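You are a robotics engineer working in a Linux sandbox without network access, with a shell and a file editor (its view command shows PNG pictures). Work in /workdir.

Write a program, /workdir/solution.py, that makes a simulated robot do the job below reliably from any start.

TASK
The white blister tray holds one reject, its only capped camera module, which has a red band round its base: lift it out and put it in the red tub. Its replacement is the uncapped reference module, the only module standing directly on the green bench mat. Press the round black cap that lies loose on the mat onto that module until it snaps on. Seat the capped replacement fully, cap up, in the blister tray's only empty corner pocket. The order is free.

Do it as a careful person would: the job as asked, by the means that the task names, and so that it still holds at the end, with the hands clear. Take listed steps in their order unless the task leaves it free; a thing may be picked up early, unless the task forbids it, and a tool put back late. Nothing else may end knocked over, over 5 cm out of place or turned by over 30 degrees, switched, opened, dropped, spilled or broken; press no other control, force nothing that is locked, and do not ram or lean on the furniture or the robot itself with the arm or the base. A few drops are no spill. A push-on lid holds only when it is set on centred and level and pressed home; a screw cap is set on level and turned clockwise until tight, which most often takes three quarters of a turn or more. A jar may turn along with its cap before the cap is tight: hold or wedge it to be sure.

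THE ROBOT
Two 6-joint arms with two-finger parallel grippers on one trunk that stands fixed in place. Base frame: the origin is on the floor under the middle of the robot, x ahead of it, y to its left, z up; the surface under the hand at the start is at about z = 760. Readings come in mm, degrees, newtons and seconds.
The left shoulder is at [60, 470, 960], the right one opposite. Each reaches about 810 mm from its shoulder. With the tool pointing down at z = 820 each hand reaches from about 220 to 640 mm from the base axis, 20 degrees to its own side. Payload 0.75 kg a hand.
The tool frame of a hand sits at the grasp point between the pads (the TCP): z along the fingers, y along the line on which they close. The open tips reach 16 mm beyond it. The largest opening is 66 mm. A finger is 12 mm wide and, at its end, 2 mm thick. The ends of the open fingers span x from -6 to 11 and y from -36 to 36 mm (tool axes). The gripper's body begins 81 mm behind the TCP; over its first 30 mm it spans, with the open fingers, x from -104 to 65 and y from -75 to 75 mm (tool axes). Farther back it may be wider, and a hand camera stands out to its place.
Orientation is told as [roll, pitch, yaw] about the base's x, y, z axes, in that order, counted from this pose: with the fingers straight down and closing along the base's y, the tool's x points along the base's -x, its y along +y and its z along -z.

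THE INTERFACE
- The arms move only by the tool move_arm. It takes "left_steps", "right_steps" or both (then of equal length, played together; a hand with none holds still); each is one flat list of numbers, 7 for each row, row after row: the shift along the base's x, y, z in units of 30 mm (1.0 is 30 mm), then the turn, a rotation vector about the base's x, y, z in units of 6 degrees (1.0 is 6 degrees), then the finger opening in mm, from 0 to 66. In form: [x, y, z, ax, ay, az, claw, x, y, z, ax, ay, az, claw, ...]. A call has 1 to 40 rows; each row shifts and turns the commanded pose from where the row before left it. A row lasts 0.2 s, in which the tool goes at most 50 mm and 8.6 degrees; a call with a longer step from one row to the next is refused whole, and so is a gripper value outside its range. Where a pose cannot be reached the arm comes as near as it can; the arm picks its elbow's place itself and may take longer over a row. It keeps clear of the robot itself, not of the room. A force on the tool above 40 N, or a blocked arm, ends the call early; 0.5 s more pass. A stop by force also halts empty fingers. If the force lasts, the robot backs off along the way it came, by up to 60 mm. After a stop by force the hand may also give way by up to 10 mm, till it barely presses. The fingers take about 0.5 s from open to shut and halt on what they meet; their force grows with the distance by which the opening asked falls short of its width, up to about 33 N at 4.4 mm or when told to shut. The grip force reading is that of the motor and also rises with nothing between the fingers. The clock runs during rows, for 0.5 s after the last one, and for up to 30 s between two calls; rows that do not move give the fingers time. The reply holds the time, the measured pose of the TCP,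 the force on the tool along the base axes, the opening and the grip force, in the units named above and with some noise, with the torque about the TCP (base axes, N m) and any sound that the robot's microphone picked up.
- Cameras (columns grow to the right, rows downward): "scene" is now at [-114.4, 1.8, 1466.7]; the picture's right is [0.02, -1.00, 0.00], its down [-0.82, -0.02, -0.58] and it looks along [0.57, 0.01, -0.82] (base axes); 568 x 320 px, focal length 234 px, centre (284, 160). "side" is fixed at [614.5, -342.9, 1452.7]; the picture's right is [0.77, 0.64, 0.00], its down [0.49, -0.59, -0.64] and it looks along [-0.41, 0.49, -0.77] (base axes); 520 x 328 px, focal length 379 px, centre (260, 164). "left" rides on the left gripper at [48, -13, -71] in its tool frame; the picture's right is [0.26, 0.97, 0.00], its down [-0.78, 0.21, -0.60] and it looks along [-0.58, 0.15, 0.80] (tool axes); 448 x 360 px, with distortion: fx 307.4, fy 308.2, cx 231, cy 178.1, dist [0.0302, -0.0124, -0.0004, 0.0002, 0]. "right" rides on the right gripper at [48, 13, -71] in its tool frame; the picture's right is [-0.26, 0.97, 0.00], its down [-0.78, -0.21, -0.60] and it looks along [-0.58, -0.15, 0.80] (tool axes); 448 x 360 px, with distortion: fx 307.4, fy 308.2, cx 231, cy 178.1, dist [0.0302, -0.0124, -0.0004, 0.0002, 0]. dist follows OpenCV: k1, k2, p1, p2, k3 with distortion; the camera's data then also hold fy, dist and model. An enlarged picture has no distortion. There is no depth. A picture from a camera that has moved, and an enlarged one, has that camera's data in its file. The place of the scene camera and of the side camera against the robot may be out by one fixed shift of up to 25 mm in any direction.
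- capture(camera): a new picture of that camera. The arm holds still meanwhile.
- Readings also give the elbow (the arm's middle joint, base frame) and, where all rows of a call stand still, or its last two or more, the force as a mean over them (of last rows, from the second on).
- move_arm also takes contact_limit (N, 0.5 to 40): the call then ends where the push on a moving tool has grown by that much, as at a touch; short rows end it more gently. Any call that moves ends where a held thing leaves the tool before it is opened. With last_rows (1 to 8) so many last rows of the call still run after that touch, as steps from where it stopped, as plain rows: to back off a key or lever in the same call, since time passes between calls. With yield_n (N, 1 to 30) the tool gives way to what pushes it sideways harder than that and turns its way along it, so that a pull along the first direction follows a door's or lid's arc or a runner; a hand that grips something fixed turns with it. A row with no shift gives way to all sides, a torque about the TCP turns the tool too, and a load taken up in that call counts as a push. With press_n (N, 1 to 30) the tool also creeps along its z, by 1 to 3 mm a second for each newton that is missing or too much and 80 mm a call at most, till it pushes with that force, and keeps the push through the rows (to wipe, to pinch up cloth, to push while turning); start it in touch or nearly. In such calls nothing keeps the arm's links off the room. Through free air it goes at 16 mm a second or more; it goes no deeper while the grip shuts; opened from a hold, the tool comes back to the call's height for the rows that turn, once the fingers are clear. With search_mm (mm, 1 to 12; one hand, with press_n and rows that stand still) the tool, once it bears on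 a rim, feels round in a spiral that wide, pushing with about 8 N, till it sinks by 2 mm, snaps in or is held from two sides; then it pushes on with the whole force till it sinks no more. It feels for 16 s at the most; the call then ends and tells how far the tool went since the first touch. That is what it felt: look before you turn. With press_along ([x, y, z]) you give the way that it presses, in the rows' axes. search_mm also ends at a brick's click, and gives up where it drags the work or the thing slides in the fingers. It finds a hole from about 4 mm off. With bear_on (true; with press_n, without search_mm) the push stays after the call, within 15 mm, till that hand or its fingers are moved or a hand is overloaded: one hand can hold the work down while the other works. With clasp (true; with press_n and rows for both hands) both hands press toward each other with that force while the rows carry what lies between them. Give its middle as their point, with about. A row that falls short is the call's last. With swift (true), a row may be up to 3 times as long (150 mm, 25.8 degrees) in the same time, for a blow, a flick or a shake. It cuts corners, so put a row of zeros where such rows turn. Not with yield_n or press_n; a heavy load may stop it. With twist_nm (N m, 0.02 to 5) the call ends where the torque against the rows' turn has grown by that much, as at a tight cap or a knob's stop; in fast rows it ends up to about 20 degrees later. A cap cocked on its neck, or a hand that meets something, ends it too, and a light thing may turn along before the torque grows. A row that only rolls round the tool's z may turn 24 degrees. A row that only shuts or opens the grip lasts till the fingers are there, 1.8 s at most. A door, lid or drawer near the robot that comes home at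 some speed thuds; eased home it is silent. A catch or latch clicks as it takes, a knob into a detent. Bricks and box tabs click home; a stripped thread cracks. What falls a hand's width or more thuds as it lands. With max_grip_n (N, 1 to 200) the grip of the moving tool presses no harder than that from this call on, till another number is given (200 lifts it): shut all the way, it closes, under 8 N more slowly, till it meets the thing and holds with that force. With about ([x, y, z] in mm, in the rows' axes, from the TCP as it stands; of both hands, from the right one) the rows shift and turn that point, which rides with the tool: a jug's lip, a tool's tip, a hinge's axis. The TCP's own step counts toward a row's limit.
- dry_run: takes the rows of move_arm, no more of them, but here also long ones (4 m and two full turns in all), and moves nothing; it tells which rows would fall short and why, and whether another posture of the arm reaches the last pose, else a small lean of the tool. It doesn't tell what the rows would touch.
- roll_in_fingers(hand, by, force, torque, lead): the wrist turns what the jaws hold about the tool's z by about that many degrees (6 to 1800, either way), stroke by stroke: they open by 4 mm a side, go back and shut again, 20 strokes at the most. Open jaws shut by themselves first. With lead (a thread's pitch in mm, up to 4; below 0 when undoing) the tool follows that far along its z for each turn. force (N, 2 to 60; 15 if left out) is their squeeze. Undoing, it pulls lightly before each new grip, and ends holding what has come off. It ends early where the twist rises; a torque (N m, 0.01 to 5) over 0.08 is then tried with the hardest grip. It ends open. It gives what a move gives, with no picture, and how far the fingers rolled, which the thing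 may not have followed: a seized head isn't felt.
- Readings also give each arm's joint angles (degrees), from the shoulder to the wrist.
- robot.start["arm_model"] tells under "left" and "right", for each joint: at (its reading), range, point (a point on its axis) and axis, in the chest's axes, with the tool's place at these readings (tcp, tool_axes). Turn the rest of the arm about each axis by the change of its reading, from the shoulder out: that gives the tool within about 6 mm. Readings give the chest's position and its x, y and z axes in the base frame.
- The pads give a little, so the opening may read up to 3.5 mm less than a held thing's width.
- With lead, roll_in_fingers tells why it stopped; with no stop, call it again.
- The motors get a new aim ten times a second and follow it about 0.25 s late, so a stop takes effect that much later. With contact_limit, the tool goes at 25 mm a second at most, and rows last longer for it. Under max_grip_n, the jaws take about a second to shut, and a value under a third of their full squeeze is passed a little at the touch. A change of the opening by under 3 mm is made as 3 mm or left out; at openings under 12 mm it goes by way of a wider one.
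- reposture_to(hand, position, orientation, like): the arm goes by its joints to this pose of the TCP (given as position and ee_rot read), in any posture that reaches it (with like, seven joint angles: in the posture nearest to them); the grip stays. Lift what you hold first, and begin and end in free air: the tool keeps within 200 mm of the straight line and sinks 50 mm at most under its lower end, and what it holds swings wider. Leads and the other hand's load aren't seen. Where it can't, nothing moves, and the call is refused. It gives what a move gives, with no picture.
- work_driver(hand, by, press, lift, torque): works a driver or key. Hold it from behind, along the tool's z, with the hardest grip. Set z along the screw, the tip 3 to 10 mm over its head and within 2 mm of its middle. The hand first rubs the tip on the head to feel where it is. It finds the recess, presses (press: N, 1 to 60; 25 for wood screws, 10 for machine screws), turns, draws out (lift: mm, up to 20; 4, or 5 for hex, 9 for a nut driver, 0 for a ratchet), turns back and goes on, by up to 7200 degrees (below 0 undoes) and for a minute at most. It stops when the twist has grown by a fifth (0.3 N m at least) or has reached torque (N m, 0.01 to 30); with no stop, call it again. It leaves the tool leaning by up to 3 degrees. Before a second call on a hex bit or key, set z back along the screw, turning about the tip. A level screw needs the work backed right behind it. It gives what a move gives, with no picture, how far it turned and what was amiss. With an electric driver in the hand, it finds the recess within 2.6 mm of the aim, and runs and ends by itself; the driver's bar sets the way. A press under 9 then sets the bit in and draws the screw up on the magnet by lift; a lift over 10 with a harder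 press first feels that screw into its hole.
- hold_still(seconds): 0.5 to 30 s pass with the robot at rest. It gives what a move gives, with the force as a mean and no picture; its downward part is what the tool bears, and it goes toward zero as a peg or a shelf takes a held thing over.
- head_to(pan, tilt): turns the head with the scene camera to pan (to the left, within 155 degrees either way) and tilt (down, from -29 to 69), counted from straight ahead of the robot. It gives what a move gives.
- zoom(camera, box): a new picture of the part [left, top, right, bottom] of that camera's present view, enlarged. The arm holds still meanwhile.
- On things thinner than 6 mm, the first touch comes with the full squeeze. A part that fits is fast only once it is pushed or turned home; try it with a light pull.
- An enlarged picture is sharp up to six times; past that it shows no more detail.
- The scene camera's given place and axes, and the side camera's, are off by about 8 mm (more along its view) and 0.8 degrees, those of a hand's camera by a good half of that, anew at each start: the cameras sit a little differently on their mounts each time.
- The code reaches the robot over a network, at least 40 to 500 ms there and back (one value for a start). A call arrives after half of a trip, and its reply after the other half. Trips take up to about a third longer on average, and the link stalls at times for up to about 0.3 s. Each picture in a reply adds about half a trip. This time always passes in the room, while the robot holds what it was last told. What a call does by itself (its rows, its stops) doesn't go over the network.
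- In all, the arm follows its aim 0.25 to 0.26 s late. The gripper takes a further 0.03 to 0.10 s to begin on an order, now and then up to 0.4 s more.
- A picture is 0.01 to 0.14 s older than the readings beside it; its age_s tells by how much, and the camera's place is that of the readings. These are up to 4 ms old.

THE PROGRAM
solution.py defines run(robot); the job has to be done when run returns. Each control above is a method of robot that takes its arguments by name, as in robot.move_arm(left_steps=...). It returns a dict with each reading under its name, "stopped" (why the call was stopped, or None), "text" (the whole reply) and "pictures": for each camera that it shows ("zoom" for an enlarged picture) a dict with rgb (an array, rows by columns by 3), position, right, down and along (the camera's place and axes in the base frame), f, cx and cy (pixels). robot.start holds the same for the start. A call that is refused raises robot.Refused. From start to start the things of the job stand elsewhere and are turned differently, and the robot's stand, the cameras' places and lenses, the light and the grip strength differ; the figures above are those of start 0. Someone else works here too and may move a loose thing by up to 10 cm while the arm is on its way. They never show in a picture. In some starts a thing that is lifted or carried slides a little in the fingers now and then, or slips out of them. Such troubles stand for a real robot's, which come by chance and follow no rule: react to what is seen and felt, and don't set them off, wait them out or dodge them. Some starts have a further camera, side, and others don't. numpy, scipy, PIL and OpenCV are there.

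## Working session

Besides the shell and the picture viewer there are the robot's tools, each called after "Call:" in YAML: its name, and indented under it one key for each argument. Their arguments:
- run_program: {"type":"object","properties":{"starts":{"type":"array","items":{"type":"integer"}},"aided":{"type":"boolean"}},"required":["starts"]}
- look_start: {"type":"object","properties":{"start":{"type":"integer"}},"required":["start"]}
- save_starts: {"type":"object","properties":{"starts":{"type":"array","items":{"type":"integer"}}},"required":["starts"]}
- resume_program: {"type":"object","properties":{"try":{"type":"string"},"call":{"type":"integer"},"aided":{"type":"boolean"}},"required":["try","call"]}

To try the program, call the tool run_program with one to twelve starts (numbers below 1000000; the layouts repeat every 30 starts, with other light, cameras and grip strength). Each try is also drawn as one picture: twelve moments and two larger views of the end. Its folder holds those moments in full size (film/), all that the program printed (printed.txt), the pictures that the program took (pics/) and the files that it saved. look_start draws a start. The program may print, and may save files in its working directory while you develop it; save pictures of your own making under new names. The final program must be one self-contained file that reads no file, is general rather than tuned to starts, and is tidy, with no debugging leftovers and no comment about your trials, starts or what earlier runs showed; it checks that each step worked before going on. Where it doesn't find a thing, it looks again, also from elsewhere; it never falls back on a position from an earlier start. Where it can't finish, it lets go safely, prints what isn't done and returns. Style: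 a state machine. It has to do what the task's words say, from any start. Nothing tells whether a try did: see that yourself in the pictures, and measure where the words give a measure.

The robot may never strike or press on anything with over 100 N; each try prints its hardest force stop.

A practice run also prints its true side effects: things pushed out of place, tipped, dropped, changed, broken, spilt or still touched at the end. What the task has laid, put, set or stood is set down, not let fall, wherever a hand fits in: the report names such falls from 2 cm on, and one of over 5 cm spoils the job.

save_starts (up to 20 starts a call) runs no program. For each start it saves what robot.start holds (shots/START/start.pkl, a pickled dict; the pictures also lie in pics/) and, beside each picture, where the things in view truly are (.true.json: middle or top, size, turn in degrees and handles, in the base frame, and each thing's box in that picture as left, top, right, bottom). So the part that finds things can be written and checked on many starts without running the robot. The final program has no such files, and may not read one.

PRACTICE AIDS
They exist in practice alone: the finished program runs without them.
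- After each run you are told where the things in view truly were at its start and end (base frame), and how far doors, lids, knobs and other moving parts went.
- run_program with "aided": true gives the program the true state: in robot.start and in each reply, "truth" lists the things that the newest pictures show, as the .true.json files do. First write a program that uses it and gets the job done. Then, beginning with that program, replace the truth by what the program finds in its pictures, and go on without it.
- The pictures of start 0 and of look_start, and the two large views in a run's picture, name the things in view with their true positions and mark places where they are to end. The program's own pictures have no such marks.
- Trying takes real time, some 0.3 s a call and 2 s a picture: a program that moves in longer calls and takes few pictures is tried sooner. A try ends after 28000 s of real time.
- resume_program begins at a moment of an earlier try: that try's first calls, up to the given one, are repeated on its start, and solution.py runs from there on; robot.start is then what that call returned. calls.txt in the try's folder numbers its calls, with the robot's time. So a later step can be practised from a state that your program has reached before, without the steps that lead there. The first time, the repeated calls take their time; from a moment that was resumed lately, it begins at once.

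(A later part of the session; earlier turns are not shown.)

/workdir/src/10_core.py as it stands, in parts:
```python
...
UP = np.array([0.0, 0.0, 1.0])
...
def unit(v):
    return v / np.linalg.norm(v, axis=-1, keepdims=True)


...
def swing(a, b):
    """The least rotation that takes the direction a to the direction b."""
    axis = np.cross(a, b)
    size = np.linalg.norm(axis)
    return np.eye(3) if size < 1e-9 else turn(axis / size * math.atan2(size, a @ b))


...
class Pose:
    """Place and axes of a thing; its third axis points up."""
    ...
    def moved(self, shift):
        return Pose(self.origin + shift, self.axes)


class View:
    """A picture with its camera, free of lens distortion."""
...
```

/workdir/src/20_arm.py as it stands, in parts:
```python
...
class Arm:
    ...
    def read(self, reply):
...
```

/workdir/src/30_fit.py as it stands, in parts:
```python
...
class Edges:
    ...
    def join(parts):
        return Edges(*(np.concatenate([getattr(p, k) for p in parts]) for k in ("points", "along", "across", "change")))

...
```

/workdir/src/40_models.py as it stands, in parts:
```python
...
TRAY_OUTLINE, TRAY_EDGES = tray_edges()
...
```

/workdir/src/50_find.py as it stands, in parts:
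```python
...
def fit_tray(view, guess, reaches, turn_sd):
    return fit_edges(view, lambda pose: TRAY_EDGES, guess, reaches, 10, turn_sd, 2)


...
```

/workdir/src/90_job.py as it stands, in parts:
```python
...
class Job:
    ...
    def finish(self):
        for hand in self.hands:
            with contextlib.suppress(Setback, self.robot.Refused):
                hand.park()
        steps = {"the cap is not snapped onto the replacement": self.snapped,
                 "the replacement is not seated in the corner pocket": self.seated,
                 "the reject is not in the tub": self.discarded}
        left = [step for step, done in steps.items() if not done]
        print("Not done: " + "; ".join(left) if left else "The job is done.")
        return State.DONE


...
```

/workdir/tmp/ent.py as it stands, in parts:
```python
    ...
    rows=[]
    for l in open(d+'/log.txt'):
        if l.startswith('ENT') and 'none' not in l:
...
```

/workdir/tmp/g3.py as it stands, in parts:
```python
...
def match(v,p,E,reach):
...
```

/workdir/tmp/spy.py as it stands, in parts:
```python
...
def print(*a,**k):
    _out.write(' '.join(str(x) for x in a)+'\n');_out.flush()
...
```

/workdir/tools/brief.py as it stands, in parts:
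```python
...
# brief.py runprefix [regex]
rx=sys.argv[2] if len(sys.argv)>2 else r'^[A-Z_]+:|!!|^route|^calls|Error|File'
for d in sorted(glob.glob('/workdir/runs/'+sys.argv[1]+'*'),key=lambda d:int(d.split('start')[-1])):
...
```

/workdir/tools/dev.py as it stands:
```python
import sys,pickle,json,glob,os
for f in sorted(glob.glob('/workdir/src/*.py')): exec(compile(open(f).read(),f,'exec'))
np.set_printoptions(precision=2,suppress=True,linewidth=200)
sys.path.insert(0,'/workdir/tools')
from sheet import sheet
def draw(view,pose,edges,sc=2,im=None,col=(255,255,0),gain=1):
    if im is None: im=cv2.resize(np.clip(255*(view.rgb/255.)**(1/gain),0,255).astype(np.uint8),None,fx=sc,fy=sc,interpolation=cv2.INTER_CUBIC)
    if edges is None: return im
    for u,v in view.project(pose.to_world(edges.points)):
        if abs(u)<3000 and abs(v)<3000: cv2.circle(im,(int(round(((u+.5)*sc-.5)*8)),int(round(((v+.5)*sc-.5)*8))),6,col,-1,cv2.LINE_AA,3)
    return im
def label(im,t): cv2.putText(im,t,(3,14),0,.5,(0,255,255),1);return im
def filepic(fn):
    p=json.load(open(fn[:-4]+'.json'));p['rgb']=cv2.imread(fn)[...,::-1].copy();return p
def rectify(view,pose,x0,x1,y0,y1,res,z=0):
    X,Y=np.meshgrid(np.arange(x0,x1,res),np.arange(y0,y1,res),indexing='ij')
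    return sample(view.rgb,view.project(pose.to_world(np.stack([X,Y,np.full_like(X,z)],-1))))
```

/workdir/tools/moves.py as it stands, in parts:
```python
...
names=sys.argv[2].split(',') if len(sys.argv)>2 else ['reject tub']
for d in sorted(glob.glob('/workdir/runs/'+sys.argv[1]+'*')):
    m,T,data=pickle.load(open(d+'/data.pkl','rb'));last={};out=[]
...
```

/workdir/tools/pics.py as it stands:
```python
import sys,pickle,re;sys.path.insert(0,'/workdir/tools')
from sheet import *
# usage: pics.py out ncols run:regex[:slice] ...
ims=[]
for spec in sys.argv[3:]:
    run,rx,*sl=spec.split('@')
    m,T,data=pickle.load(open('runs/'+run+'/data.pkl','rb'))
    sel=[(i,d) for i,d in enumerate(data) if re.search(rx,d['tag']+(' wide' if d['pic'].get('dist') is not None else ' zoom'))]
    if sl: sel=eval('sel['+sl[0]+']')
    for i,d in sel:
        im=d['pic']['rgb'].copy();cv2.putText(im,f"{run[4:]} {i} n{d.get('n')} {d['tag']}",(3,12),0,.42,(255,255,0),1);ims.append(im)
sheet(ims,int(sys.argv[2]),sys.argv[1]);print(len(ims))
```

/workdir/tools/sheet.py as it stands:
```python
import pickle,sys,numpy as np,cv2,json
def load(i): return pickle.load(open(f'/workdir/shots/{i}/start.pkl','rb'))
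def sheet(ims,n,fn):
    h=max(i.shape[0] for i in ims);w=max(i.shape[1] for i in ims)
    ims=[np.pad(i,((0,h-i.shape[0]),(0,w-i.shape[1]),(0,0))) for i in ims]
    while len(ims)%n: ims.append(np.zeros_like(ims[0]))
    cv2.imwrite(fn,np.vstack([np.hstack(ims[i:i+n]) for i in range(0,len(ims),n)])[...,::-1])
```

Call:
run_program:
  starts: [0,3,5,7,8,9]
  aided: true

```text
start 0: the program ran to its end; ended at 1158 s after 442 calls; force stops 0; side effects: none; picture: runs/028_start0/film.png
truly, at the start (base frame, mm): red-banded reject module middle [432.0, -153.0, 771.0], turned -90.0 degrees; reject tub middle [326.0, 44.0, 777.0], turned -179.0 degrees; reference module middle [406.0, 35.0, 770.0], turned -52.0 degrees; fourth end pocket top [432.0, -86.0, 761.0], turned 90.0 degrees; round cap middle [432.0, -153.0, 778.0], turned -90.0 degrees; camera module middle [432.0, -220.0, 771.0], turned 90.0 degrees; camera module middle [431.0, -254.0, 771.0], turned 89.0 degrees; camera module middle [466.0, -221.0, 771.0], turned 88.0 degrees; camera module middle [500.0, -120.0, 771.0], turned 90.0 degrees; camera module middle [500.0, -154.0, 771.0], turned 88.0 degrees; camera module middle [499.0, -86.0, 771.0], turned 91.0 degrees; camera module middle [499.0, -187.0, 771.0], turned 98.0 degrees; camera module middle [466.0, -254.0, 771.0], turned 85.0 degrees; camera module middle [500.0, -221.0, 771.0], turned 93.0 degrees; round cap middle [470.0, 130.0, 766.0], turned -90.0 degrees; camera module middle [533.0, -154.0, 771.0], turned 95.0 degrees
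truly, at the end (base frame, mm): red-banded reject module middle [432.0, -153.0, 771.0], turned -90.0 degrees; reject tub middle [326.0, 44.0, 777.0], turned -179.0 degrees; reference module middle [406.0, 35.0, 770.0], turned -52.0 degrees; fourth end pocket top [432.0, -86.0, 761.0], turned 90.0 degrees; camera module middle [431.0, -254.0, 771.0], turned 89.0 degrees; camera module middle [432.0, -220.0, 771.0], turned 90.0 degrees; camera module middle [466.0, -254.0, 771.0], turned 85.0 degrees; camera module middle [466.0, -221.0, 771.0], turned 88.0 degrees; camera module middle [500.0, -255.0, 771.0], turned 97.0 degrees; round cap middle [432.0, -153.0, 778.0], turned -90.0 degrees; camera module middle [500.0, -221.0, 771.0], turned 93.0 degrees; camera module middle [533.0, -254.0, 771.0], turned 86.0 degrees; camera module middle [499.0, -187.0, 771.0], turned 98.0 degrees; camera module middle [534.0, -221.0, 771.0], turned 90.0 degrees; round cap middle [381.0, 71.0, 773.0], turned 145.0 degrees; camera module middle [500.0, -154.0, 771.0], turned 88.0 degrees

start 3: the program ran to its end; ended at 364 s after 287 calls; force stops 0; side effects: none; picture: runs/028_start3/film.png
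truly, at the start (base frame, mm): red-banded reject module middle [432.0, -153.0, 771.0], turned -90.0 degrees; reject tub middle [366.0, 79.0, 777.0], turned 25.0 degrees; reference module middle [515.0, 64.0, 770.0], turned 44.0 degrees; fourth end pocket top [432.0, -86.0, 761.0], turned 90.0 degrees; round cap middle [432.0, -153.0, 778.0], turned -90.0 degrees; camera module middle [432.0, -220.0, 771.0], turned 90.0 degrees; camera module middle [431.0, -254.0, 771.0], turned 89.0 degrees; camera module middle [466.0, -221.0, 771.0], turned 88.0 degrees; round cap middle [470.0, 130.0, 766.0], turned -90.0 degrees; camera module middle [466.0, -254.0, 771.0], turned 85.0 degrees; camera module middle [500.0, -154.0, 771.0], turned 88.0 degrees; camera module middle [500.0, -120.0, 771.0], turned 90.0 degrees; camera module middle [499.0, -187.0, 771.0], turned 98.0 degrees; camera module middle [499.0, -86.0, 771.0], turned 91.0 degrees; camera module middle [500.0, -221.0, 771.0], turned 93.0 degrees; camera module middle [500.0, -255.0, 771.0], turned 97.0 degrees
truly, at the end (base frame, mm): red-banded reject module middle [369.0, 81.0, 774.0], turned -83.0 degrees; reject tub middle [366.0, 79.0, 777.0], turned 25.0 degrees; reference module middle [435.0, -82.0, 771.0], turned 44.0 degrees; fourth end pocket top [434.0, -83.0, 761.0], turned 90.0 degrees; camera module middle [432.0, -252.0, 771.0], turned 88.0 degrees; camera module middle [432.0, -218.0, 771.0], turned 90.0 degrees; camera module middle [466.0, -252.0, 771.0], turned 85.0 degrees; camera module middle [467.0, -219.0, 771.0], turned 87.0 degrees; camera module middle [500.0, -253.0, 771.0], turned 96.0 degrees; camera module middle [500.0, -219.0, 771.0], turned 93.0 degrees; camera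 module middle [534.0, -253.0, 771.0], turned 85.0 degrees; round cap middle [369.0, 81.0, 781.0], turned -83.0 degrees; camera module middle [500.0, -185.0, 771.0], turned 98.0 degrees; camera module middle [534.0, -219.0, 771.0], turned 89.0 degrees; camera module middle [501.0, -152.0, 771.0], turned 88.0 degrees; camera module middle [567.0, -253.0, 771.0], turned 90.0 degrees

start 5: the program ran to its end; ended at 432 s after 325 calls; force stops 0; side effects: none; picture: runs/028_start5/film.png
truly, at the start (base frame, mm): red-banded reject module middle [432.0, -153.0, 771.0], turned -90.0 degrees; reject tub middle [335.0, 30.0, 777.0], turned -59.0 degrees; reference module middle [463.0, -7.0, 770.0], turned -32.0 degrees; fourth end pocket top [432.0, -86.0, 761.0], turned 90.0 degrees; round cap middle [432.0, -153.0, 778.0], turned -90.0 degrees; camera module middle [432.0, -220.0, 771.0], turned 90.0 degrees; camera module middle [431.0, -255.0, 771.0], turned 89.0 degrees; camera module middle [466.0, -221.0, 771.0], turned 88.0 degrees; camera module middle [466.0, -254.0, 771.0], turned 85.0 degrees; camera module middle [499.0, -187.0, 771.0], turned 98.0 degrees; camera module middle [500.0, -154.0, 771.0], turned 88.0 degrees; round cap middle [470.0, 130.0, 766.0], turned -90.0 degrees; camera module middle [500.0, -221.0, 771.0], turned 93.0 degrees; camera module middle [500.0, -120.0, 771.0], turned 90.0 degrees; camera module middle [500.0, -255.0, 771.0], turned 97.0 degrees; camera module middle [499.0, -86.0, 771.0], turned 91.0 degrees
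truly, at the end (base frame, mm): red-banded reject module middle [368.0, 79.0, 774.0], turned -92.0 degrees; reject tub middle [374.0, 81.0, 777.0], turned -59.0 degrees; reference module middle [436.0, -81.0, 771.0], turned -30.0 degrees; fourth end pocket top [435.0, -82.0, 761.0], turned 89.0 degrees; camera module middle [432.0, -251.0, 771.0], turned 88.0 degrees; camera module middle [433.0, -217.0, 771.0], turned 89.0 degrees; camera module middle [467.0, -251.0, 771.0], turned 85.0 degrees; camera module middle [467.0, -218.0, 771.0], turned 87.0 degrees; camera module middle [500.0, -252.0, 771.0], turned 96.0 degrees; camera module middle [501.0, -218.0, 771.0], turned 92.0 degrees; round cap middle [368.0, 79.0, 781.0], turned -92.0 degrees; camera module middle [534.0, -252.0, 771.0], turned 85.0 degrees; camera module middle [501.0, -184.0, 771.0], turned 97.0 degrees; camera module middle [535.0, -219.0, 771.0], turned 89.0 degrees; camera module middle [502.0, -151.0, 771.0], turned 87.0 degrees; camera module middle [568.0, -253.0, 771.0], turned 90.0 degrees

start 7: the program ran to its end; ended at 305 s after 258 calls; force stops 0; side effects: none; picture: runs/028_start7/film.png
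truly, at the start (base frame, mm): red-banded reject module middle [432.0, -153.0, 771.0], turned -90.0 degrees; reject tub middle [345.0, 36.0, 777.0], turned 151.0 degrees; reference module middle [463.0, -21.0, 770.0], turned -51.0 degrees; fourth end pocket top [432.0, -86.0, 761.0], turned 90.0 degrees; round cap middle [470.0, 130.0, 766.0], turned -90.0 degrees; round cap middle [432.0, -153.0, 778.0], turned -90.0 degrees; camera module middle [432.0, -220.0, 771.0], turned 90.0 degrees; camera module middle [431.0, -255.0, 771.0], turned 89.0 degrees; camera module middle [466.0, -221.0, 771.0], turned 88.0 degrees; camera module middle [466.0, -254.0, 771.0], turned 85.0 degrees; camera module middle [500.0, -221.0, 771.0], turned 93.0 degrees; camera module middle [499.0, -187.0, 771.0], turned 98.0 degrees; camera module middle [500.0, -255.0, 771.0], turned 97.0 degrees; camera module middle [500.0, -154.0, 771.0], turned 88.0 degrees; camera module middle [500.0, -120.0, 771.0], turned 90.0 degrees; camera module middle [533.0, -187.0, 771.0], turned 98.0 degrees
truly, at the end (base frame, mm): red-banded reject module middle [350.0, 37.0, 774.0], turned -69.0 degrees; reject tub middle [345.0, 36.0, 777.0], turned 151.0 degrees; reference module middle [435.0, -82.0, 771.0], turned -78.0 degrees; fourth end pocket top [433.0, -83.0, 761.0], turned 90.0 degrees; camera module middle [431.0, -252.0, 771.0], turned 88.0 degrees; camera module middle [432.0, -218.0, 771.0], turned 89.0 degrees; camera module middle [466.0, -252.0, 771.0], turned 85.0 degrees; camera module middle [466.0, -218.0, 771.0], turned 87.0 degrees; camera module middle [500.0, -253.0, 771.0], turned 96.0 degrees; camera module middle [500.0, -219.0, 771.0], turned 93.0 degrees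; camera module middle [533.0, -253.0, 771.0], turned 85.0 degrees; camera module middle [500.0, -185.0, 771.0], turned 98.0 degrees; camera module middle [534.0, -219.0, 771.0], turned 89.0 degrees; camera module middle [500.0, -152.0, 771.0], turned 88.0 degrees; camera module middle [567.0, -253.0, 771.0], turned 90.0 degrees; camera module middle [533.0, -185.0, 771.0], turned 97.0 degrees

start 8: the program ran to its end; ended at 580 s after 569 calls; force stops 0; side effects: none; picture: runs/028_start8/film.png
truly, at the start (base frame, mm): red-banded reject module middle [432.0, -53.0, 771.0], turned -90.0 degrees; reject tub middle [372.0, 141.0, 777.0], turned 43.0 degrees; reference module middle [520.0, 179.0, 770.0], turned -123.0 degrees; fourth end pocket top [432.0, 14.0, 761.0], turned 90.0 degrees; round cap middle [432.0, -53.0, 778.0], turned -90.0 degrees; camera module middle [432.0, -120.0, 771.0], turned 90.0 degrees; camera module middle [431.0, -155.0, 771.0], turned 89.0 degrees; camera module middle [466.0, -121.0, 771.0], turned 88.0 degrees; camera module middle [466.0, -154.0, 771.0], turned 85.0 degrees; camera module middle [499.0, -87.0, 771.0], turned 98.0 degrees; camera module middle [500.0, -121.0, 771.0], turned 93.0 degrees; camera module middle [500.0, -54.0, 771.0], turned 88.0 degrees; camera module middle [500.0, -155.0, 771.0], turned 97.0 degrees; camera module middle [500.0, -20.0, 771.0], turned 90.0 degrees; round cap middle [470.0, 230.0, 766.0], turned -90.0 degrees; camera module middle [533.0, -87.0, 771.0], turned 98.0 degrees
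truly, at the end (base frame, mm): red-banded reject module middle [444.0, 125.0, 774.0], turned -68.0 degrees; reject tub middle [444.0, 128.0, 777.0], turned 46.0 degrees; reference module middle [441.0, 14.0, 771.0], turned -148.0 degrees; fourth end pocket top [440.0, 13.0, 761.0], turned 90.0 degrees; camera module middle [439.0, -156.0, 771.0], turned 89.0 degrees; round cap middle [444.0, 125.0, 781.0], turned -68.0 degrees; camera module middle [473.0, -156.0, 771.0], turned 85.0 degrees; camera module middle [439.0, -122.0, 771.0], turned 90.0 degrees; camera module middle [473.0, -122.0, 771.0], turned 88.0 degrees; camera module middle [507.0, -157.0, 771.0], turned 97.0 degrees; camera module middle [507.0, -123.0, 771.0], turned 93.0 degrees; camera module middle [541.0, -156.0, 771.0], turned 86.0 degrees

start 9: the program ran to its end; ended at 1203 s after 547 calls; force stops 0; side effects: none; picture: runs/028_start9/film.png
truly, at the start (base frame, mm): red-banded reject module middle [382.0, -203.0, 771.0], turned -90.0 degrees; reject tub middle [316.0, 27.0, 777.0], turned -125.0 degrees; reference module middle [319.0, -100.0, 770.0], turned -128.0 degrees; fourth end pocket top [382.0, -136.0, 761.0], turned 90.0 degrees; round cap middle [382.0, -203.0, 778.0], turned -90.0 degrees; camera module middle [382.0, -270.0, 771.0], turned 90.0 degrees; camera module middle [416.0, -271.0, 771.0], turned 88.0 degrees; camera module middle [381.0, -304.0, 771.0], turned 89.0 degrees; camera module middle [416.0, -304.0, 771.0], turned 85.0 degrees; camera module middle [450.0, -271.0, 771.0], turned 93.0 degrees; camera module middle [449.0, -237.0, 771.0], turned 98.0 degrees; camera module middle [450.0, -305.0, 771.0], turned 97.0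 degrees; camera module middle [450.0, -204.0, 771.0], turned 88.0 degrees; camera module middle [484.0, -271.0, 771.0], turned 90.0 degrees; camera module middle [483.0, -237.0, 771.0], turned 98.0 degrees; camera module middle [483.0, -304.0, 771.0], turned 86.0 degrees
truly, at the end (base frame, mm): red-banded reject module middle [382.0, -203.0, 771.0], turned -90.0 degrees; reject tub middle [316.0, 27.0, 777.0], turned -125.0 degrees; reference module middle [336.0, -136.0, 772.0], turned -90.0 degrees; fourth end pocket top [382.0, -136.0, 761.0], turned 90.0 degrees; camera module middle [381.0, -304.0, 771.0], turned 89.0 degrees; camera module middle [382.0, -270.0, 771.0], turned 90.0 degrees; camera module middle [416.0, -304.0, 771.0], turned 85.0 degrees; camera module middle [416.0, -271.0, 771.0], turned 88.0 degrees; round cap middle [382.0, -203.0, 778.0], turned -90.0 degrees; camera module middle [450.0, -305.0, 771.0], turned 97.0 degrees; camera module middle [450.0, -271.0, 771.0], turned 93.0 degrees; camera module middle [449.0, -237.0, 771.0], turned 98.0 degrees; camera module middle [483.0, -304.0, 771.0], turned 86.0 degrees; round cap middle [330.0, -136.0, 772.0], turned -90.0 degrees; camera module middle [484.0, -271.0, 771.0], turned 90.0 degrees; camera module middle [450.0, -204.0, 771.0], turned 88.0 degrees
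```

```bash
cd /workdir && cat > tools/story.py <<'EOF'
import sys,re,glob
# story.py runprefix [maxlines]: short story of each run
mx=int(sys.argv[2]) if len(sys.argv)>2 else 14
for d in sorted(glob.glob('/workdir/runs/'+sys.argv[1]+'*'),key=lambda d:int(d.split('start')[-1])):
    out=[];cur=''
    for l in open(d+'/log.txt'):
        l=re.sub(r'\[ +','[',re.sub(r'  +',' ',l.rstrip())).replace('.00','')
        if l.startswith('TRUE'):
            p=re.findall(r'(\w+)(\[.*?\])/(\w+)',l);cur+=' {'+' '.join(f'{a}{b}/{c}' for a,b,c in p if c not in('0','None'))+'}'
        elif l.startswith('route'): cur+=' '+re.sub(r'route (l|r)\w+ ',r'\1',l.split(' [')[0])
        elif re.match(r'[A-Z_]+:',l): cur+=' <'+re.sub(r'the (left|right) (arm was stopped: |hand )|stopped in row.*hand\): |; the commanded.*','',l)[:75]+'>'
        elif 'heard' in l: cur+=' '+l.split('heard: ')[1][:12]
        elif l.startswith(('The job','Not done','Traceback')) or 'Error' in l: cur+=' '+l[:90]
        elif l.startswith('== SURVEY') and cur: out.append(cur.replace(' {}',''));cur=''
    out.append(cur.replace(' {}',''))
    print('--',d.split('/')[-1],len(out));print('\n'.join(out[:mx]))
EOF
python3 tools/story.py 028 11
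```

```text
-- 028_start0 29
 l2.5 PRESS_CAP <PRESS_CAP: INJECTED cap PRESS_CAP at [396 29 813]>
 l4.9 SET_ASIDE {rou[381 71 773]/103} <PICK_UP: does not see the loose cap>
 l3.5 PRESS_CAP {rou[381 71 773]/103} <PICK_UP: does not see the loose cap>
 {rou[381 71 773]/103} <SURVEY: the loose cap is not in sight>
 l6.0 SET_ASIDE {rou[381 71 773]/103} l4.5 SET_ASIDE <PICK_UP: does not see the loose cap>
 l2.9 PRESS_CAP {rou[381 71 773]/103} <PICK_UP: does not see the loose cap>
 l4.3 PRESS_CAP {rou[381 71 773]/103} <PICK_UP: does not see the loose cap>
 {rou[381 71 773]/103} <SURVEY: the loose cap is not in sight>
 l3.1 PRESS_CAP {rou[381 71 773]/103} <PICK_UP: does not see the loose cap>
 l5.6 PRESS_CAP {rou[381 71 773]/103} l14.5 SET_ASIDE <PICK_UP: does not see the loose cap>
 l2.9 PRESS_CAP {rou[381 71 773]/103} <PICK_UP: does not see the loose cap>
-- 028_start3 7
 l0.1 PRESS_CAP <PRESS_CAP: INJECTED cap PRESS_CAP at [492 68 842]>
 l0.6 PRESS_CAP {rou[548 86 766]/180} l11.9 SET_ASIDE
 l0.1 PRESS_CAP snap
 l2.0 SEAT <SEAT: INJECTED repl SEAT at [424 -82 816]>
 r0.0 SEAT
 r2.7 DISCARD
 The job is done.
-- 028_start5 10
 l0.2 PRESS_CAP <PRESS_CAP: INJECTED cap PRESS_CAP at [453 84 826]>
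 l0.2 PRESS_CAP <PICK_UP: the fingers do not get round the loose cap>
 l2.7 PRESS_CAP snap
 r0.0 SEAT <PICK_UP: the held thing left the tool>
 r0.0 SEAT <PICK_UP: INJECTED repl PICK_UP at [463 -8 828]>
 r0.0 SEAT
 r0.0 SET_ASIDE
 l1.0 DISCARD <PICK_UP: INJECTED reject PICK_UP at [451 -1 828]>
 l0.9 DISCARD
 The job is done.
-- 028_start7 8
 l0.6 PRESS_CAP <PRESS_CAP: INJECTED cap PRESS_CAP at [438 2 821]>
 r5.8 PRESS_CAP snap
 r5.1 SEAT <SEAT: INJECTED repl SEAT at [422 -118 844]>
 r0.0 SEAT
 r1.1 DISCARD <PICK_UP: INJECTED reject PICK_UP at [434 -153 837]>
 r1.1 DISCARD <DISCARD: the held thing left the tool>
 r1.1 DISCARD
 The job is done.
-- 028_start8 9
 l0.1 PRESS_CAP <PRESS_CAP: INJECTED cap PRESS_CAP at [483 195 826]>
 l3.1 PRESS_CAP snap
 l1.6 SEAT <PICK_UP: INJECTED repl PICK_UP at [522 183 825]>
 l1.6 SEAT <SEAT: the replacement does not go into the pocket>
 l0.3 SEAT <SEAT: the tray is no longer where it was>
 r0.0 SEAT
 r0.0 SET_ASIDE
 l1.2 DISCARD
 The job is done.
-- 028_start9 29
 l0.2 PRESS_CAP <PRESS_CAP: INJECTED cap PRESS_CAP at [313 -96 820]>
 r0.1 PRESS_CAP {rou[278 -65 766]/180} r4.8 SET_ASIDE <PICK_UP: the right fingers are 0 mm apart, which is no part's width>
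 l1.1 PRESS_CAP {rou[289 -71 766]/180} l2.6 SET_ASIDE <SET_ASIDE: the held thing left the tool>
 l0.8 PRESS_CAP {rou[287 -73 766]/180} l2.6 SET_ASIDE
 l0.2 PRESS_CAP snap
 r0.0 SEAT <SEAT: INJECTED repl SEAT at [369 -158 841]>
 r1.5 SEAT {rou[330 -136 772]/90 ref[336 -136 772]/90} r8.5 SET_ASIDE <PICK_UP: does not see the capped module>
 r4.6 SEAT {rou[330 -136 772]/90 ref[336 -136 772]/90} <PICK_UP: does not see the capped module>
 r1.5 SEAT {rou[330 -136 772]/90 ref[336 -136 772]/90} <PICK_UP: does not see the capped module>
 {rou[330 -136 772]/90 ref[336 -136 772]/90} <SURVEY: the capped module is not in sight>
 r1.6 SEAT {rou[330 -136 772]/90 ref[336 -136 772]/90} r8.2 SET_ASIDE <PICK_UP: does not see the capped module>
```

```bash
cd /workdir && cat > tools/idx.py <<'EOF'
import sys,pickle
m,T,d=pickle.load(open('/workdir/runs/'+sys.argv[1]+'/data.pkl','rb'));last=None;o=[]
for i,x in enumerate(d[:int(sys.argv[2]) if len(sys.argv)>2 else None]):
    t=x['tag']
    if t!=last: o.append(f"| {t} {i}")
    if x['pic'].get('dist') is not None and t.split()[0] not in('SEAT',): o.append(f'w{i}')
    last=t
print(*o)
EOF
python3 tools/idx.py 028_start0 70; python3 tools/idx.py 028_start9 175 | tail -c 420; awk '/INJECTED repl/{f=1} f' runs/028_start9/log.txt | grep -E "cand|coarse|tumbled|^route|^PICK|^survey|  tray" | head -24 | cut -c1-120 | tr -s ' '
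```

```text
| SURVEY scene 0 | PICK_UP left 6 w6 | PRESS_CAP left 14 w14 | SURVEY scene 20 | PICK_UP left 24 w24 w27 | SURVEY scene 30 | PICK_UP left 34 w34 w36 w39 | SURVEY scene 42 | PICK_UP left 50 w50 w53 w56 | SURVEY scene 59 | PICK_UP left 63 w63 w65 w68
CK_UP left 69 w69 | PRESS_CAP left 77 w77 w80 w82 | SURVEY scene 92 | PICK_UP right 96 w96 | SURVEY scene 104 | PICK_UP right 108 w108 w110 w112 w115 | SURVEY scene 117 | PICK_UP right 121 w121 w123 w125 | SURVEY scene 127 | PICK_UP right 131 w131 w133 w137 | SURVEY scene 139 | PICK_UP right 147 w147 w149 w151 w154 | SURVEY scene 156 | PICK_UP right 160 w160 w162 w164 | SURVEY scene 166 | PICK_UP right 170 w170 w172
survey [ 511.91 -203.24 771.00] [ 328.75 41.83 759.98] None[ 352 -121]
route right 1.5 SEAT [(455, -30, 20), (483, 0, 20)]
 tray [ 509.23 -213.42 774.87] [-0.02 0.04 1.00] 0.89
 cand capped module [ 346.20 -139.64 770.30] [ 346.27 -139.27 749.52] [-0.03 0.01 1.00] 0.18
 coarse [ 334.84 -140.21 769.50] [-0.18 0.08 0.98] 0.24
 tumbled [ 349.29 -138.90 773.88] [-1.00 -0.06 -0.00] 0.64 0.82
route right 8.5 SET_ASIDE [(450, -47, 30), (571, 0, 6)]
 cand capped module [ 348.29 -141.13 766.30] [ 345.88 -141.41 755.96] [-0.01 -0.02 1.00] 0.23
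 coarse [ 356.20 -154.70 756.26] [ 0.27 -0.01 0.96] 0.23
 tumbled [ 349.28 -138.34 775.94] [-1.00 -0.05 0.00] 0.6 0.73
 cand capped module [ 345.29 -136.63 766.30] [ 341.13 -135.67 757.73] [-0.01 0.02 1.00] 0.24
 coarse [ 318.62 -138.70 772.91] [ 0.04 0.06 1.00] 0.25
 tumbled [ 346.27 -136.40 777.02] [-1.00 -0.07 -0.07] 0.49 0.69
 cand capped module [ 228.29 -207.13 766.30] [ 221.76 -204.95 749.87] [ 0.00 0.00 1.00] 0.04
 coarse [ 242.24 -204.77 732.60] [-0.31 -0.29 0.90] 0.04
 tumbled [ 235.26 -212.14 730.43] [ 0.80 0.07 0.59] 0.38 0.41
 cand capped module [ 352.79 -145.63 766.30] [ 367.85 -156.50 739.11] [ 0.02 0.03 1.00] 0.24
 coarse [ 344.15 -147.35 761.62] [ 0.04 0.29 0.96] 0.21
 tumbled [ 353.19 -138.80 778.58] [-1.00 -0.05 0.00] 0.65 0.79
PICK_UP: the right hand does not see the capped module
survey [ 511.91 -203.24 771.00] [ 328.73 41.82 759.98] None[ 352 -121]
route right 4.6 SEAT [(458, 45, 20), (483, -15, 20)]
 tray [ 503.94 -211.09 772.92] [-0.03 0.01 1.00] 0.93
 cand capped module [ 367.55 -154.75 769.17] [ 375.55 -165.74 777.88] [-0.04 0.03 1.00] 0.08
```

```bash
cd /workdir && python3 tools/pics.py tmp/a.png 4 '028_start0@.@22:30' '028_start0@.@34:38' >/dev/null; awk '/INJECTED cap/{f=1} f' runs/028_start0/log.txt | grep -E "cand|coarse|tumbled|^route|^PICK|^survey|  tray" | head -44 | cut -c1-120 | tr -s ' ' | grep -v "cand unc"
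```

```text
survey [ 548.08 -190.97 771.00] [ 326.73 25.38 760.00] uncapped module[ 405 15]
route left 4.9 SET_ASIDE [(564, 60, -2), (469, 0, -2)]
 cand loose cap [ 395.40 60.80 770.49] [ 396.46 64.56 751.53] [ 0.02 0.00 1.00] 0.17
 coarse [ 388.84 56.97 788.67] [-0.31 -0.44 0.84] 0.15
 coarse [ 394.26 67.98 762.58] [-0.29 -0.33 -0.90] 0.18
 tumbled [ 400.03 77.90 733.58] [-0.98 0.03 -0.18] 0.65 0.73
 cand loose cap [ 414.90 21.80 770.49] [ 404.82 21.30 786.79] [-0.01 -0.05 1.00] 0.52
 coarse [ 404.49 21.84 789.19] [-0.04 -0.13 0.99] 0.54
 coarse [ 408.07 22.55 787.14] [ 0.47 0.24 -0.85] 0.65
 cand loose cap [ 416.40 21.80 770.49] [ 412.75 20.14 766.21] [-0.03 -0.02 1.00] 0.4
 coarse [ 400.51 23.03 780.72] [ 0.25 -0.01 0.97] 0.37
 coarse [ 402.79 23.89 795.07] [ 0.25 0.28 -0.93] 0.49
 cand loose cap [ 396.90 56.30 770.49] [ 391.41 56.26 781.64] [ 0.03 0.00 1.00] 0.14
 coarse [ 404.98 56.05 737.30] [ 0.32 0.22 0.92] 0.21
 coarse [ 406.05 59.37 750.40] [-0.05 0.41 -0.91] 0.23
 tumbled [ 421.03 62.65 712.24] [-0.93 0.03 -0.36] 0.68 0.77
PICK_UP: the left hand does not see the loose cap
survey [ 548.08 -190.97 771.00] [ 326.75 25.36 760.00] uncapped module[ 407 15]
route left 3.5 PRESS_CAP [(519, 15, 12), (572, 30, 12)]
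 cand loose cap [ 413.39 9.46 770.49] [ 413.55 13.72 754.64] [ 0.02 -0.01 1.00] 0.29
 coarse [ 413.28 10.26 753.45] [ 0.33 0.01 0.94] 0.25
 coarse [ 408.08 15.53 770.29] [ 0.05 0.36 -0.93] 0.45
 cand loose cap [416.39 -1.04 770.49] [ 410.68 6.48 762.89] [ 0.03 0.04 1.00] 0.26
 coarse [ 417.07 5.94 760.26] [-0.17 -0.02 0.99] 0.31
 coarse [425.98 -4.65 769.00] [-0.02 0.30 -0.95] 0.53
 tumbled [ 404.69 12.43 780.11] [-0.72 0.04 -0.69] 0.63 0.74
 cand loose cap [ 278.39 165.46 770.49] [ 282.59 165.95 752.87] [-0.01 0.00 1.00] 0.07
 coarse [ 277.96 175.19 759.42] [ 0.31 -0.03 0.95] 0.08
 coarse [ 283.99 181.05 761.13] [-0.31 0.00 -0.95] 0.08
 tumbled [ 273.02 149.45 773.13] [ 0.89 -0.07 0.44] 0.55 0.32
 cand loose cap [ 416.39 12.46 770.49] [ 398.49 17.93 784.81] [-0.00 0.06 1.00] 0.28
 coarse [ 418.05 21.29 752.16] [-0.23 -0.28 0.93] 0.27
 coarse [ 410.53 17.53 774.11] [-0.04 0.24 -0.97] 0.38
 cand loose cap [272.39 -52.04 770.49] [274.91 -61.60 747.22] [-0.01 -0.01 1.00] 0.08
 coarse [274.82 -84.08 742.34] [-0.00 0.31 0.95] 0.06
 coarse [267.10 -56.64 784.03] [-0.30 -0.30 -0.90] 0.09
```

View /workdir/tmp/a.png

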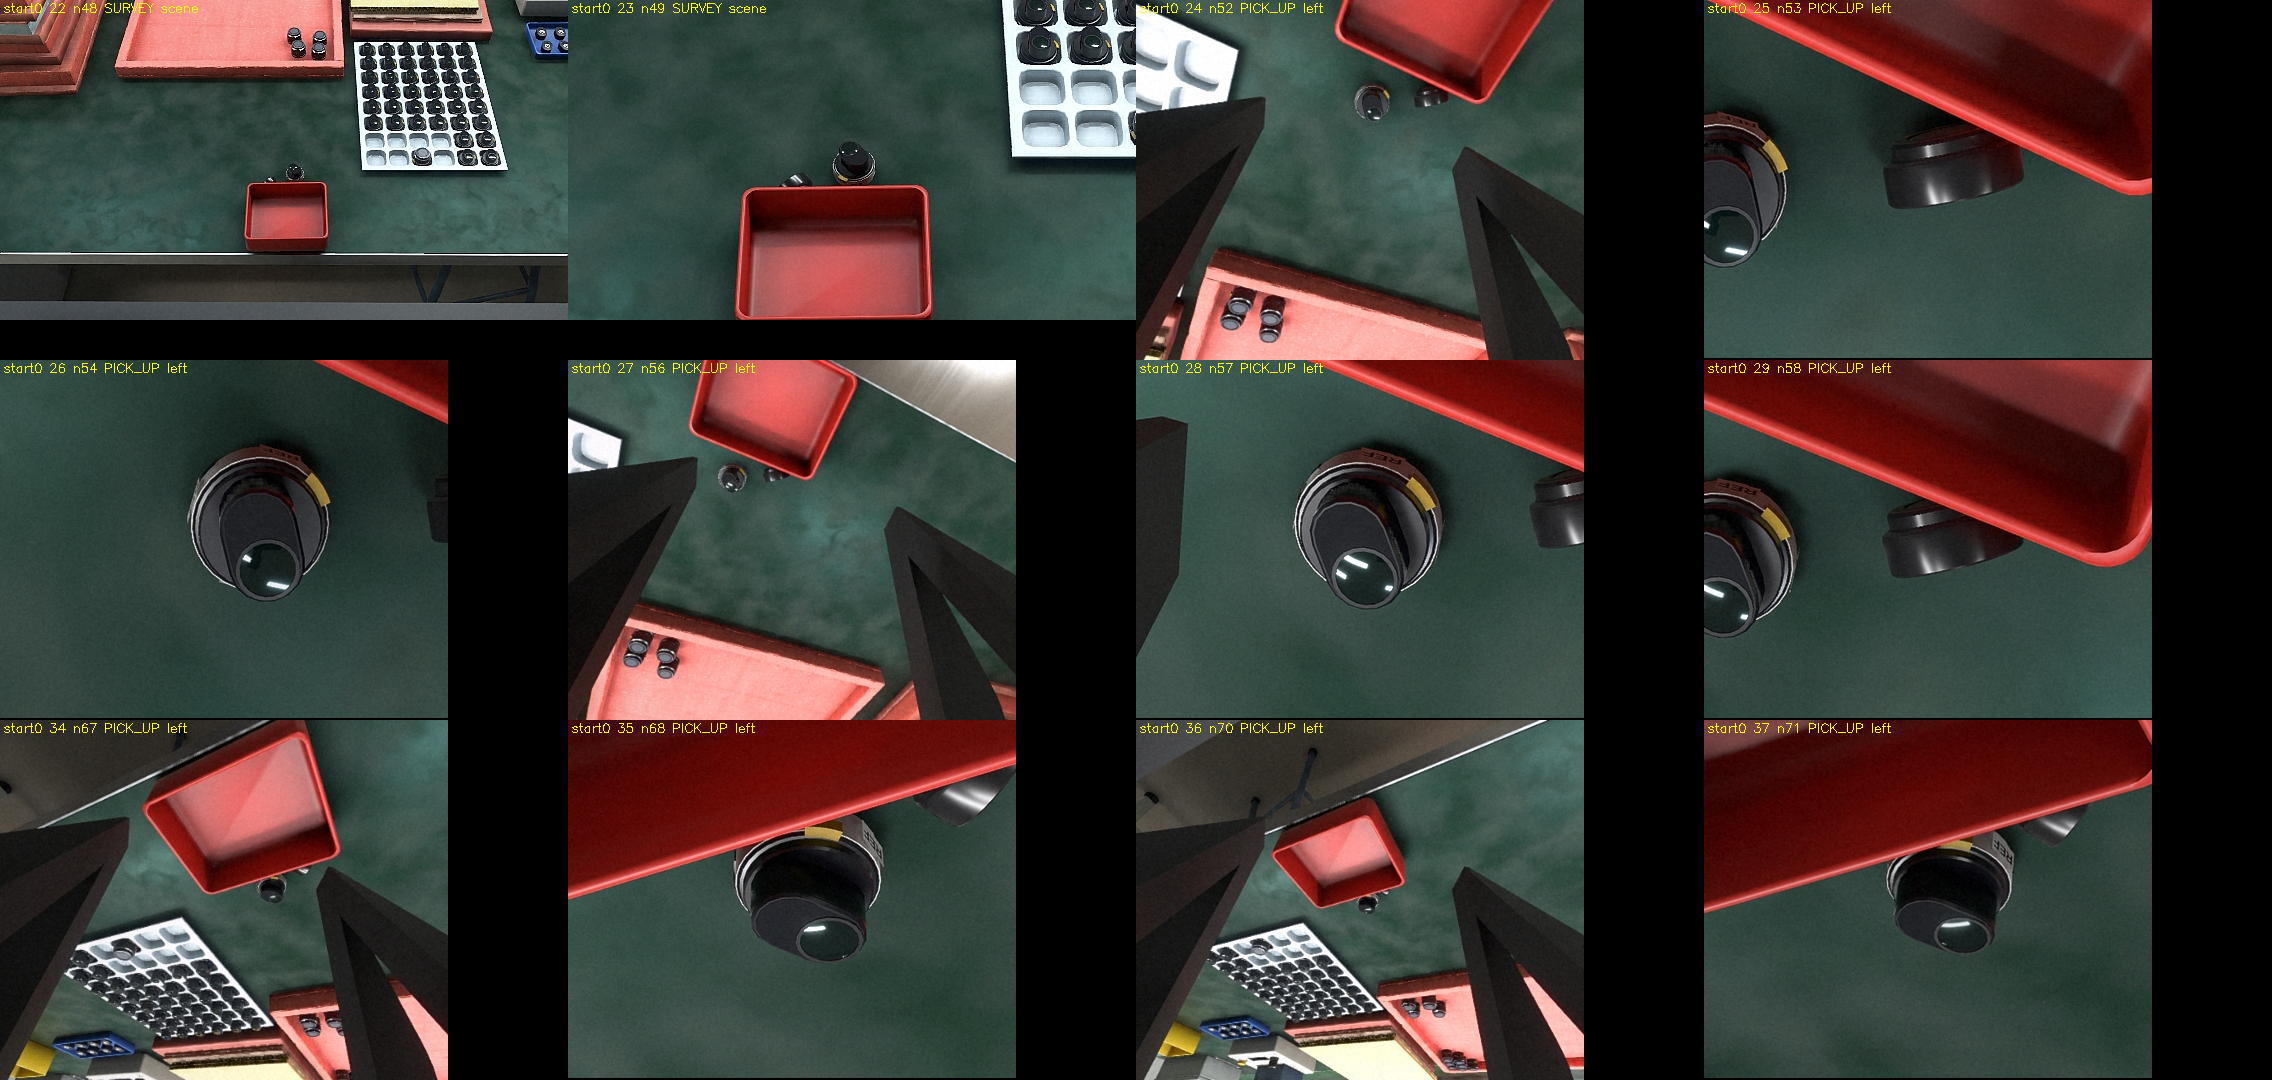

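```bash
cd /workdir && awk '/== SEAT/{c++} c==1' runs/028_start8/log.txt | grep -vE "^ +(cand|identify|tub|darken)" | head -64 | cut -c1-130 | tr -s ' '; grep "^route" runs/028_start8/log.txt | sed -n 3,6p; grep band runs/028_start8/log.txt
```

```text
== SEAT t=150
 tray [ 545.87 -104.19 780.26] [-0.01 0.01 1.00] 0.66
 seat [-49.20 19.37 37.55] [ 0.00 -0.05 -0.00] 0.66 T[-17 15 58] None 3
 seat [-21.25 -8.72 40.68] [ 0.01 -0.00 0.00] 0.68 T[-19 -24 61] None 1
 seat [-13.23 -4.43 27.88] [ 0.01 -0.00 0.00] 0.66 T[-11 -27 48] None 1
 adv left [ 4.07 0.90 -7.88] [-0.49 0.05 -0.32] 606
 seat [-9.06 -3.81 20.03] [ 0.01 -0.00 0.00] 0.63 T[ -7 -30 40] None 1
 adv left [ 3.97 1.93 -9.03] [-0.01 -0.15 -0.77] 609
 seat [-5.27 -2.30 10.21] [ 0.01 -0.00 0.00] 0.6 T[ -4 -32 30] None 1
 adv left [ 2.94 1.48 -5.21] [-0.14 -0.09 -0.19] 612
 seat [-2.41 -1.08 5.03] [ 0.01 -0.00 0.00] 0.59 T[ -1 -33 25] None 1
 adv left [ 3.95 1.95 -8.40] [-0.18 -0.28 -0.30] 616
 seat [ 1.33 0.09 16.96] [ 0.01 -0.00 0.00] 0.63 T[ 3 -35 37] None 1
 seat [-20.16 -6.53 39.31] [ 0.00 0.00 0.00] 0.65 T[-16 -24 59] None 1
 seat [-11.67 -3.88 33.25] [-0.00 -0.00 -0.00] 0.65 T[ -9 -28 53] None 0
 adv left [ 2.55 0.25 -13.25] [-0.01 -0.02 0.95] 606
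 seat [-8.74 -4.14 20.93] [-0.00 -0.01 -0.00] 0.65 T[ -7 -30 41] None 0
 adv left [ 3.64 2.23 -9.93] [-0.46 -0.99 -1.17] 610
 seat [-5.39 -3.33 10.09] [ 0.00 -0.00 -0.00] 0.6 T[ -5 -32 30] None 0
 adv left [ 3.02 2.51 -5.09] [-0.61 0.18 0.79] 612
 seat [-2.84 -0.91 5.68] [ 0.00 -0.00 -0.00] 0.59 T[ -1 -33 25] None 0
 adv left [ 4.16 1.55 -9.05] [-0.60 0.01 -0.35] 616
 seat [ 0.81 0.48 -3.43] [-0.00 -0.00 -0.00] 0.55 T[ 2 -35 16] None 0
 snk left [ 0.06 0.03 -3.50] [-0.83 -0.20 -1.30] 615
 lower 4.8 [ 2.60 -2.60 6.20]
 snk left [ 0.06 0.03 -3.50] [-0.87 -0.92 2.30] 615
 lower 1.2 [-3.30 5.00 8.50]
 snk left [ 0.06 0.03 -3.50] [ 1.02 -0.09 3.20] 614
 lower 0.3 [ 3.50 -4.20 11.00]
 seat [-1.66 -0.31 10.07] [ 0.00 -0.01 -0.00] 0.62 T[ 0 -34 30] None 1
 seat [-16.69 -8.75 41.53] [-0.00 -0.00 -0.00] 0.66 T[-16 -28 62] None 0
 seat [-12.98 -5.05 33.16] [-0.01 0.00 -0.00] 0.64 T[-11 -28 53] None 0
 adv left [ 3.81 1.47 -13.16] [-1.49 -0.21 0.46] 606
 seat [-10.53 -4.21 20.35] [-0.00 0.00 -0.00] 0.64 T[ -9 -30 40] None 1
 adv left [ 5.43 2.37 -9.35] [ 0.26 -0.14 -0.45] 610
 seat [-4.58 -2.50 10.94] [ 0.00 0.01 0.00] 0.61 T[ -4 -33 31] None 0
 adv left [ 2.25 1.65 -5.94] [-0.26 -0.51 0.24] 613
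 seat [-3.67 -0.86 5.85] [ 0.00 0.01 0.00] 0.58 T[ -2 -34 25] None 1
 adv left [ 6.10 1.33 -9.21] [ 1.57 0.02 3.71] 618
 seat [ 1.18 -0.06 20.38] [ 0.01 0.01 0.00] 0.63 T[ 2 -35 40] None 1
 seat [-19.77 -7.98 40.96] [ 0.00 -0.00 0.00] 0.64 T[-17 -25 61] None 1
 seat [-11.73 -4.35 33.59] [-0.00 -0.00 -0.00] 0.64 T[ -9 -28 54] None 0
 adv left [ 2.59 0.72 -13.59] [-0.47 -1.05 -0.11] 609
 seat [-9.16 -4.92 19.83] [-0.01 -0.00 -0.00] 0.63 T[ -8 -30 40] None 0
 adv left [ 4.03 3.03 -8.83] [-0.15 0.31 -0.77] 612
 seat [-5.38 -1.74 10.41] [-0.00 0.00 0.00] 0.58 T[ -3 -31 30] None 0
 adv left [ 3.06 0.93 -5.41] [ 0.08 0.09 0.51] 615
 seat [-2.45 -1.19 5.61] [-0.00 0.00 -0.00] 0.58 T[ -1 -33 25] None 0
 adv left [ 3.71 2.57 -8.98] [-0.78 -1.03 -0.32] 619
 seat [ 0.20 0.84 16.05] [ 0.00 -0.00 0.00] 0.62 T[ 3 -34 36] None 1
 seat [-21.13 -7.52 38.37] [ 0.00 0.00 0.00] 0.66 T[-18 -23 59] None 1
 seat [-13.32 -5.29 32.79] [-0.01 -0.00 -0.00] 0.66 T[-11 -27 53] None 0
 adv left [ 4.14 1.73 -12.79] [ 0.33 0.43 0.19] 609
 seat [-8.97 -3.83 20.00] [-0.00 -0.00 -0.00] 0.63 T[ -7 -30 40] None 0
 adv left [ 3.88 1.92 -9.00] [-0.36 -0.57 -0.50] 613
 seat [-4.80 -2.42 10.97] [-0.00 0.00 -0.00] 0.59 T[ -3 -32 31] None 0
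 adv left [ 2.46 1.58 -5.97] [-0.98 0.56 -0.93] 615
 seat [-3.84 -0.42 4.17] [ 0.00 0.00 0.00] 0.56 T[ -1 -31 24] None 0
 adv left [ 6.57 0.36 -7.52] [ 2.79 -0.41 4.32] 621
 seat [ 6.58 -1.82 22.65] [-0.02 0.00 -0.00] 0.65 T[ 5 -40 42] None 1
 seat [-18.86 -5.81 39.33] [ 0.00 -0.00 0.00] 0.67 T[-15 -24 60] None 1
 seat [-12.95 -5.28 33.83] [-0.00 -0.00 -0.00] 0.66 T[-11 -28 54] None 0
 adv left [ 3.77 1.70 -13.83] [ 0.28 -0.61 -0.37] 609
 seat [-9.04 -4.56 19.66] [-0.00 -0.00 -0.00] 0.63 T[ -8 -30 40] None 0
route left 1.6 SEAT [(543, -15, 16), (589, 15, 16)]
route left 1.6 SEAT [(543, -30, 20), (589, 15, 20)]
route left 0.3 SEAT [(414, 0, 20), (596, 15, 20)]
route right 0.0 SEAT [(570, 0, 20), (608, 0, 20)]
  band 0.0 grip [ 3.76 -0.71 16.43] 5 25.1
  band 0.03 grip [ 5.15 -0.36 18.00] 0 23.5
  band 0.63 grip [ 5.14 -0.33 17.65] 0 23.5
  band 0.93 grip [ 5.48 -0.27 17.94] 0 25.1
  band 0.72 grip [  5.20   0.48  16.43] 0 23.7
```

```bash
cd /workdir && cat > tmp/q1.py <<'EOF'
exec(open('/workdir/tools/dev.py').read())
m,T,data=pickle.load(open('runs/028_start8/data.pkl','rb'))
i=[k for k,d in enumerate(data) if d['tag'].startswith('SEAT')][0]
v=View(data[i]['pic']);print(i)
ims=[]
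g=Pose([545.87,-104.19,780.26],swing(UP,unit(np.array([-.01,.01,1]))))
for dy in (0,33.75):
    p,s=fit_tray(v,g.moved((0,dy,0)),(6,4,3,2,1.5,1),2.0);print(p.origin,p.yaw,s)
    ims.append(draw(v,p,TRAY_EDGES,2))
sheet(ims,2,'tmp/a.png')
EOF
python3 tmp/q1.py; grep -E "^survey|  tray|cand|fingers" runs/028_start8/log.txt | head -16 | cut -c1-120 | tr -s ' '; grep -h "  tray" runs/02[2-8]*/log.txt | awk '{printf "%s ",$NF}' | fold -w 200
```

```text
60
[ 545.83 -104.11  780.37] -1.8565688931612312 0.35962877030162416
[546.96 -70.3  780.07] -1.7911487684632694 0.3772189349112426
survey [550.15 -71.59 771.00] [ 375.55 140.93 759.99] uncapped module[ 520 176] loose cap[ 469 228]
left fingers 0.99 [ 0.87 5.39 -5.00]
 cand loose cap [ 475.45 230.80 768.00] [ 468.51 232.97 772.34] [-0.01 0.01 1.00] 1.0
survey [550.18 -71.60 771.00] [ 447.50 127.63 759.99] loose cap[ 476 215] uncapped module[ 520 176]
 cand loose cap [ 476.63 222.76 780.13] [ 477.52 222.91 773.44] [-0.03 0.00 1.00] 1.0
 cand uncapped module [ 521.17 188.96 781.07] [ 523.55 186.49 769.80] [-0.04 0.01 1.00] 0.83
survey [550.17 -71.60 771.00] [ 447.55 127.62 759.99] capped module[ 519 179]
 cand capped module [ 524.93 182.23 778.01] [ 521.55 185.06 772.32] [-0.02 0.01 1.00] 1.0
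survey [550.17 -71.60 771.00] [ 447.54 127.57 759.99] capped module[ 519 179]
 cand capped module [ 525.79 183.51 780.79] [ 524.40 186.79 772.10] [-0.03 0.01 1.00] 0.98
 tray [ 545.87 -104.19 780.26] [-0.01 0.01 1.00] 0.66
survey [555.35 -75.74 771.00] [ 447.41 127.53 759.99] capped module[ 354 178]
 cand capped module [ 359.93 180.72 775.03] [ 353.05 182.55 770.65] [-0.01 0.01 1.00] 1.0
 tray [ 552.08 -108.06 780.91] [-0.02 0.01 1.00] 0.67
survey [555.66 -75.98 771.00] [ 447.22 127.67 759.99] capped module[ 361 14]
right fingers 0.95 [-2.83 -1.07 1.86]
0.88 0.88 0.89 0.89 0.81 0.89 0.76 0.87 0.8 0.9 0.75 0.84 0.35 0.85 0.83 0.88 0.87 0.83 0.8 0.85 0.87 0.66 0.67 0.85 0.86 0.89 0.93 0.9 0.95 0.89 0.92 0.89 0.95 0.88 0.93 0.92 0.99 0.89 0.93 0.89 0.95
 0.9 0.92 0.89 0.95 0.89 0.92 0.92 0.98 
```

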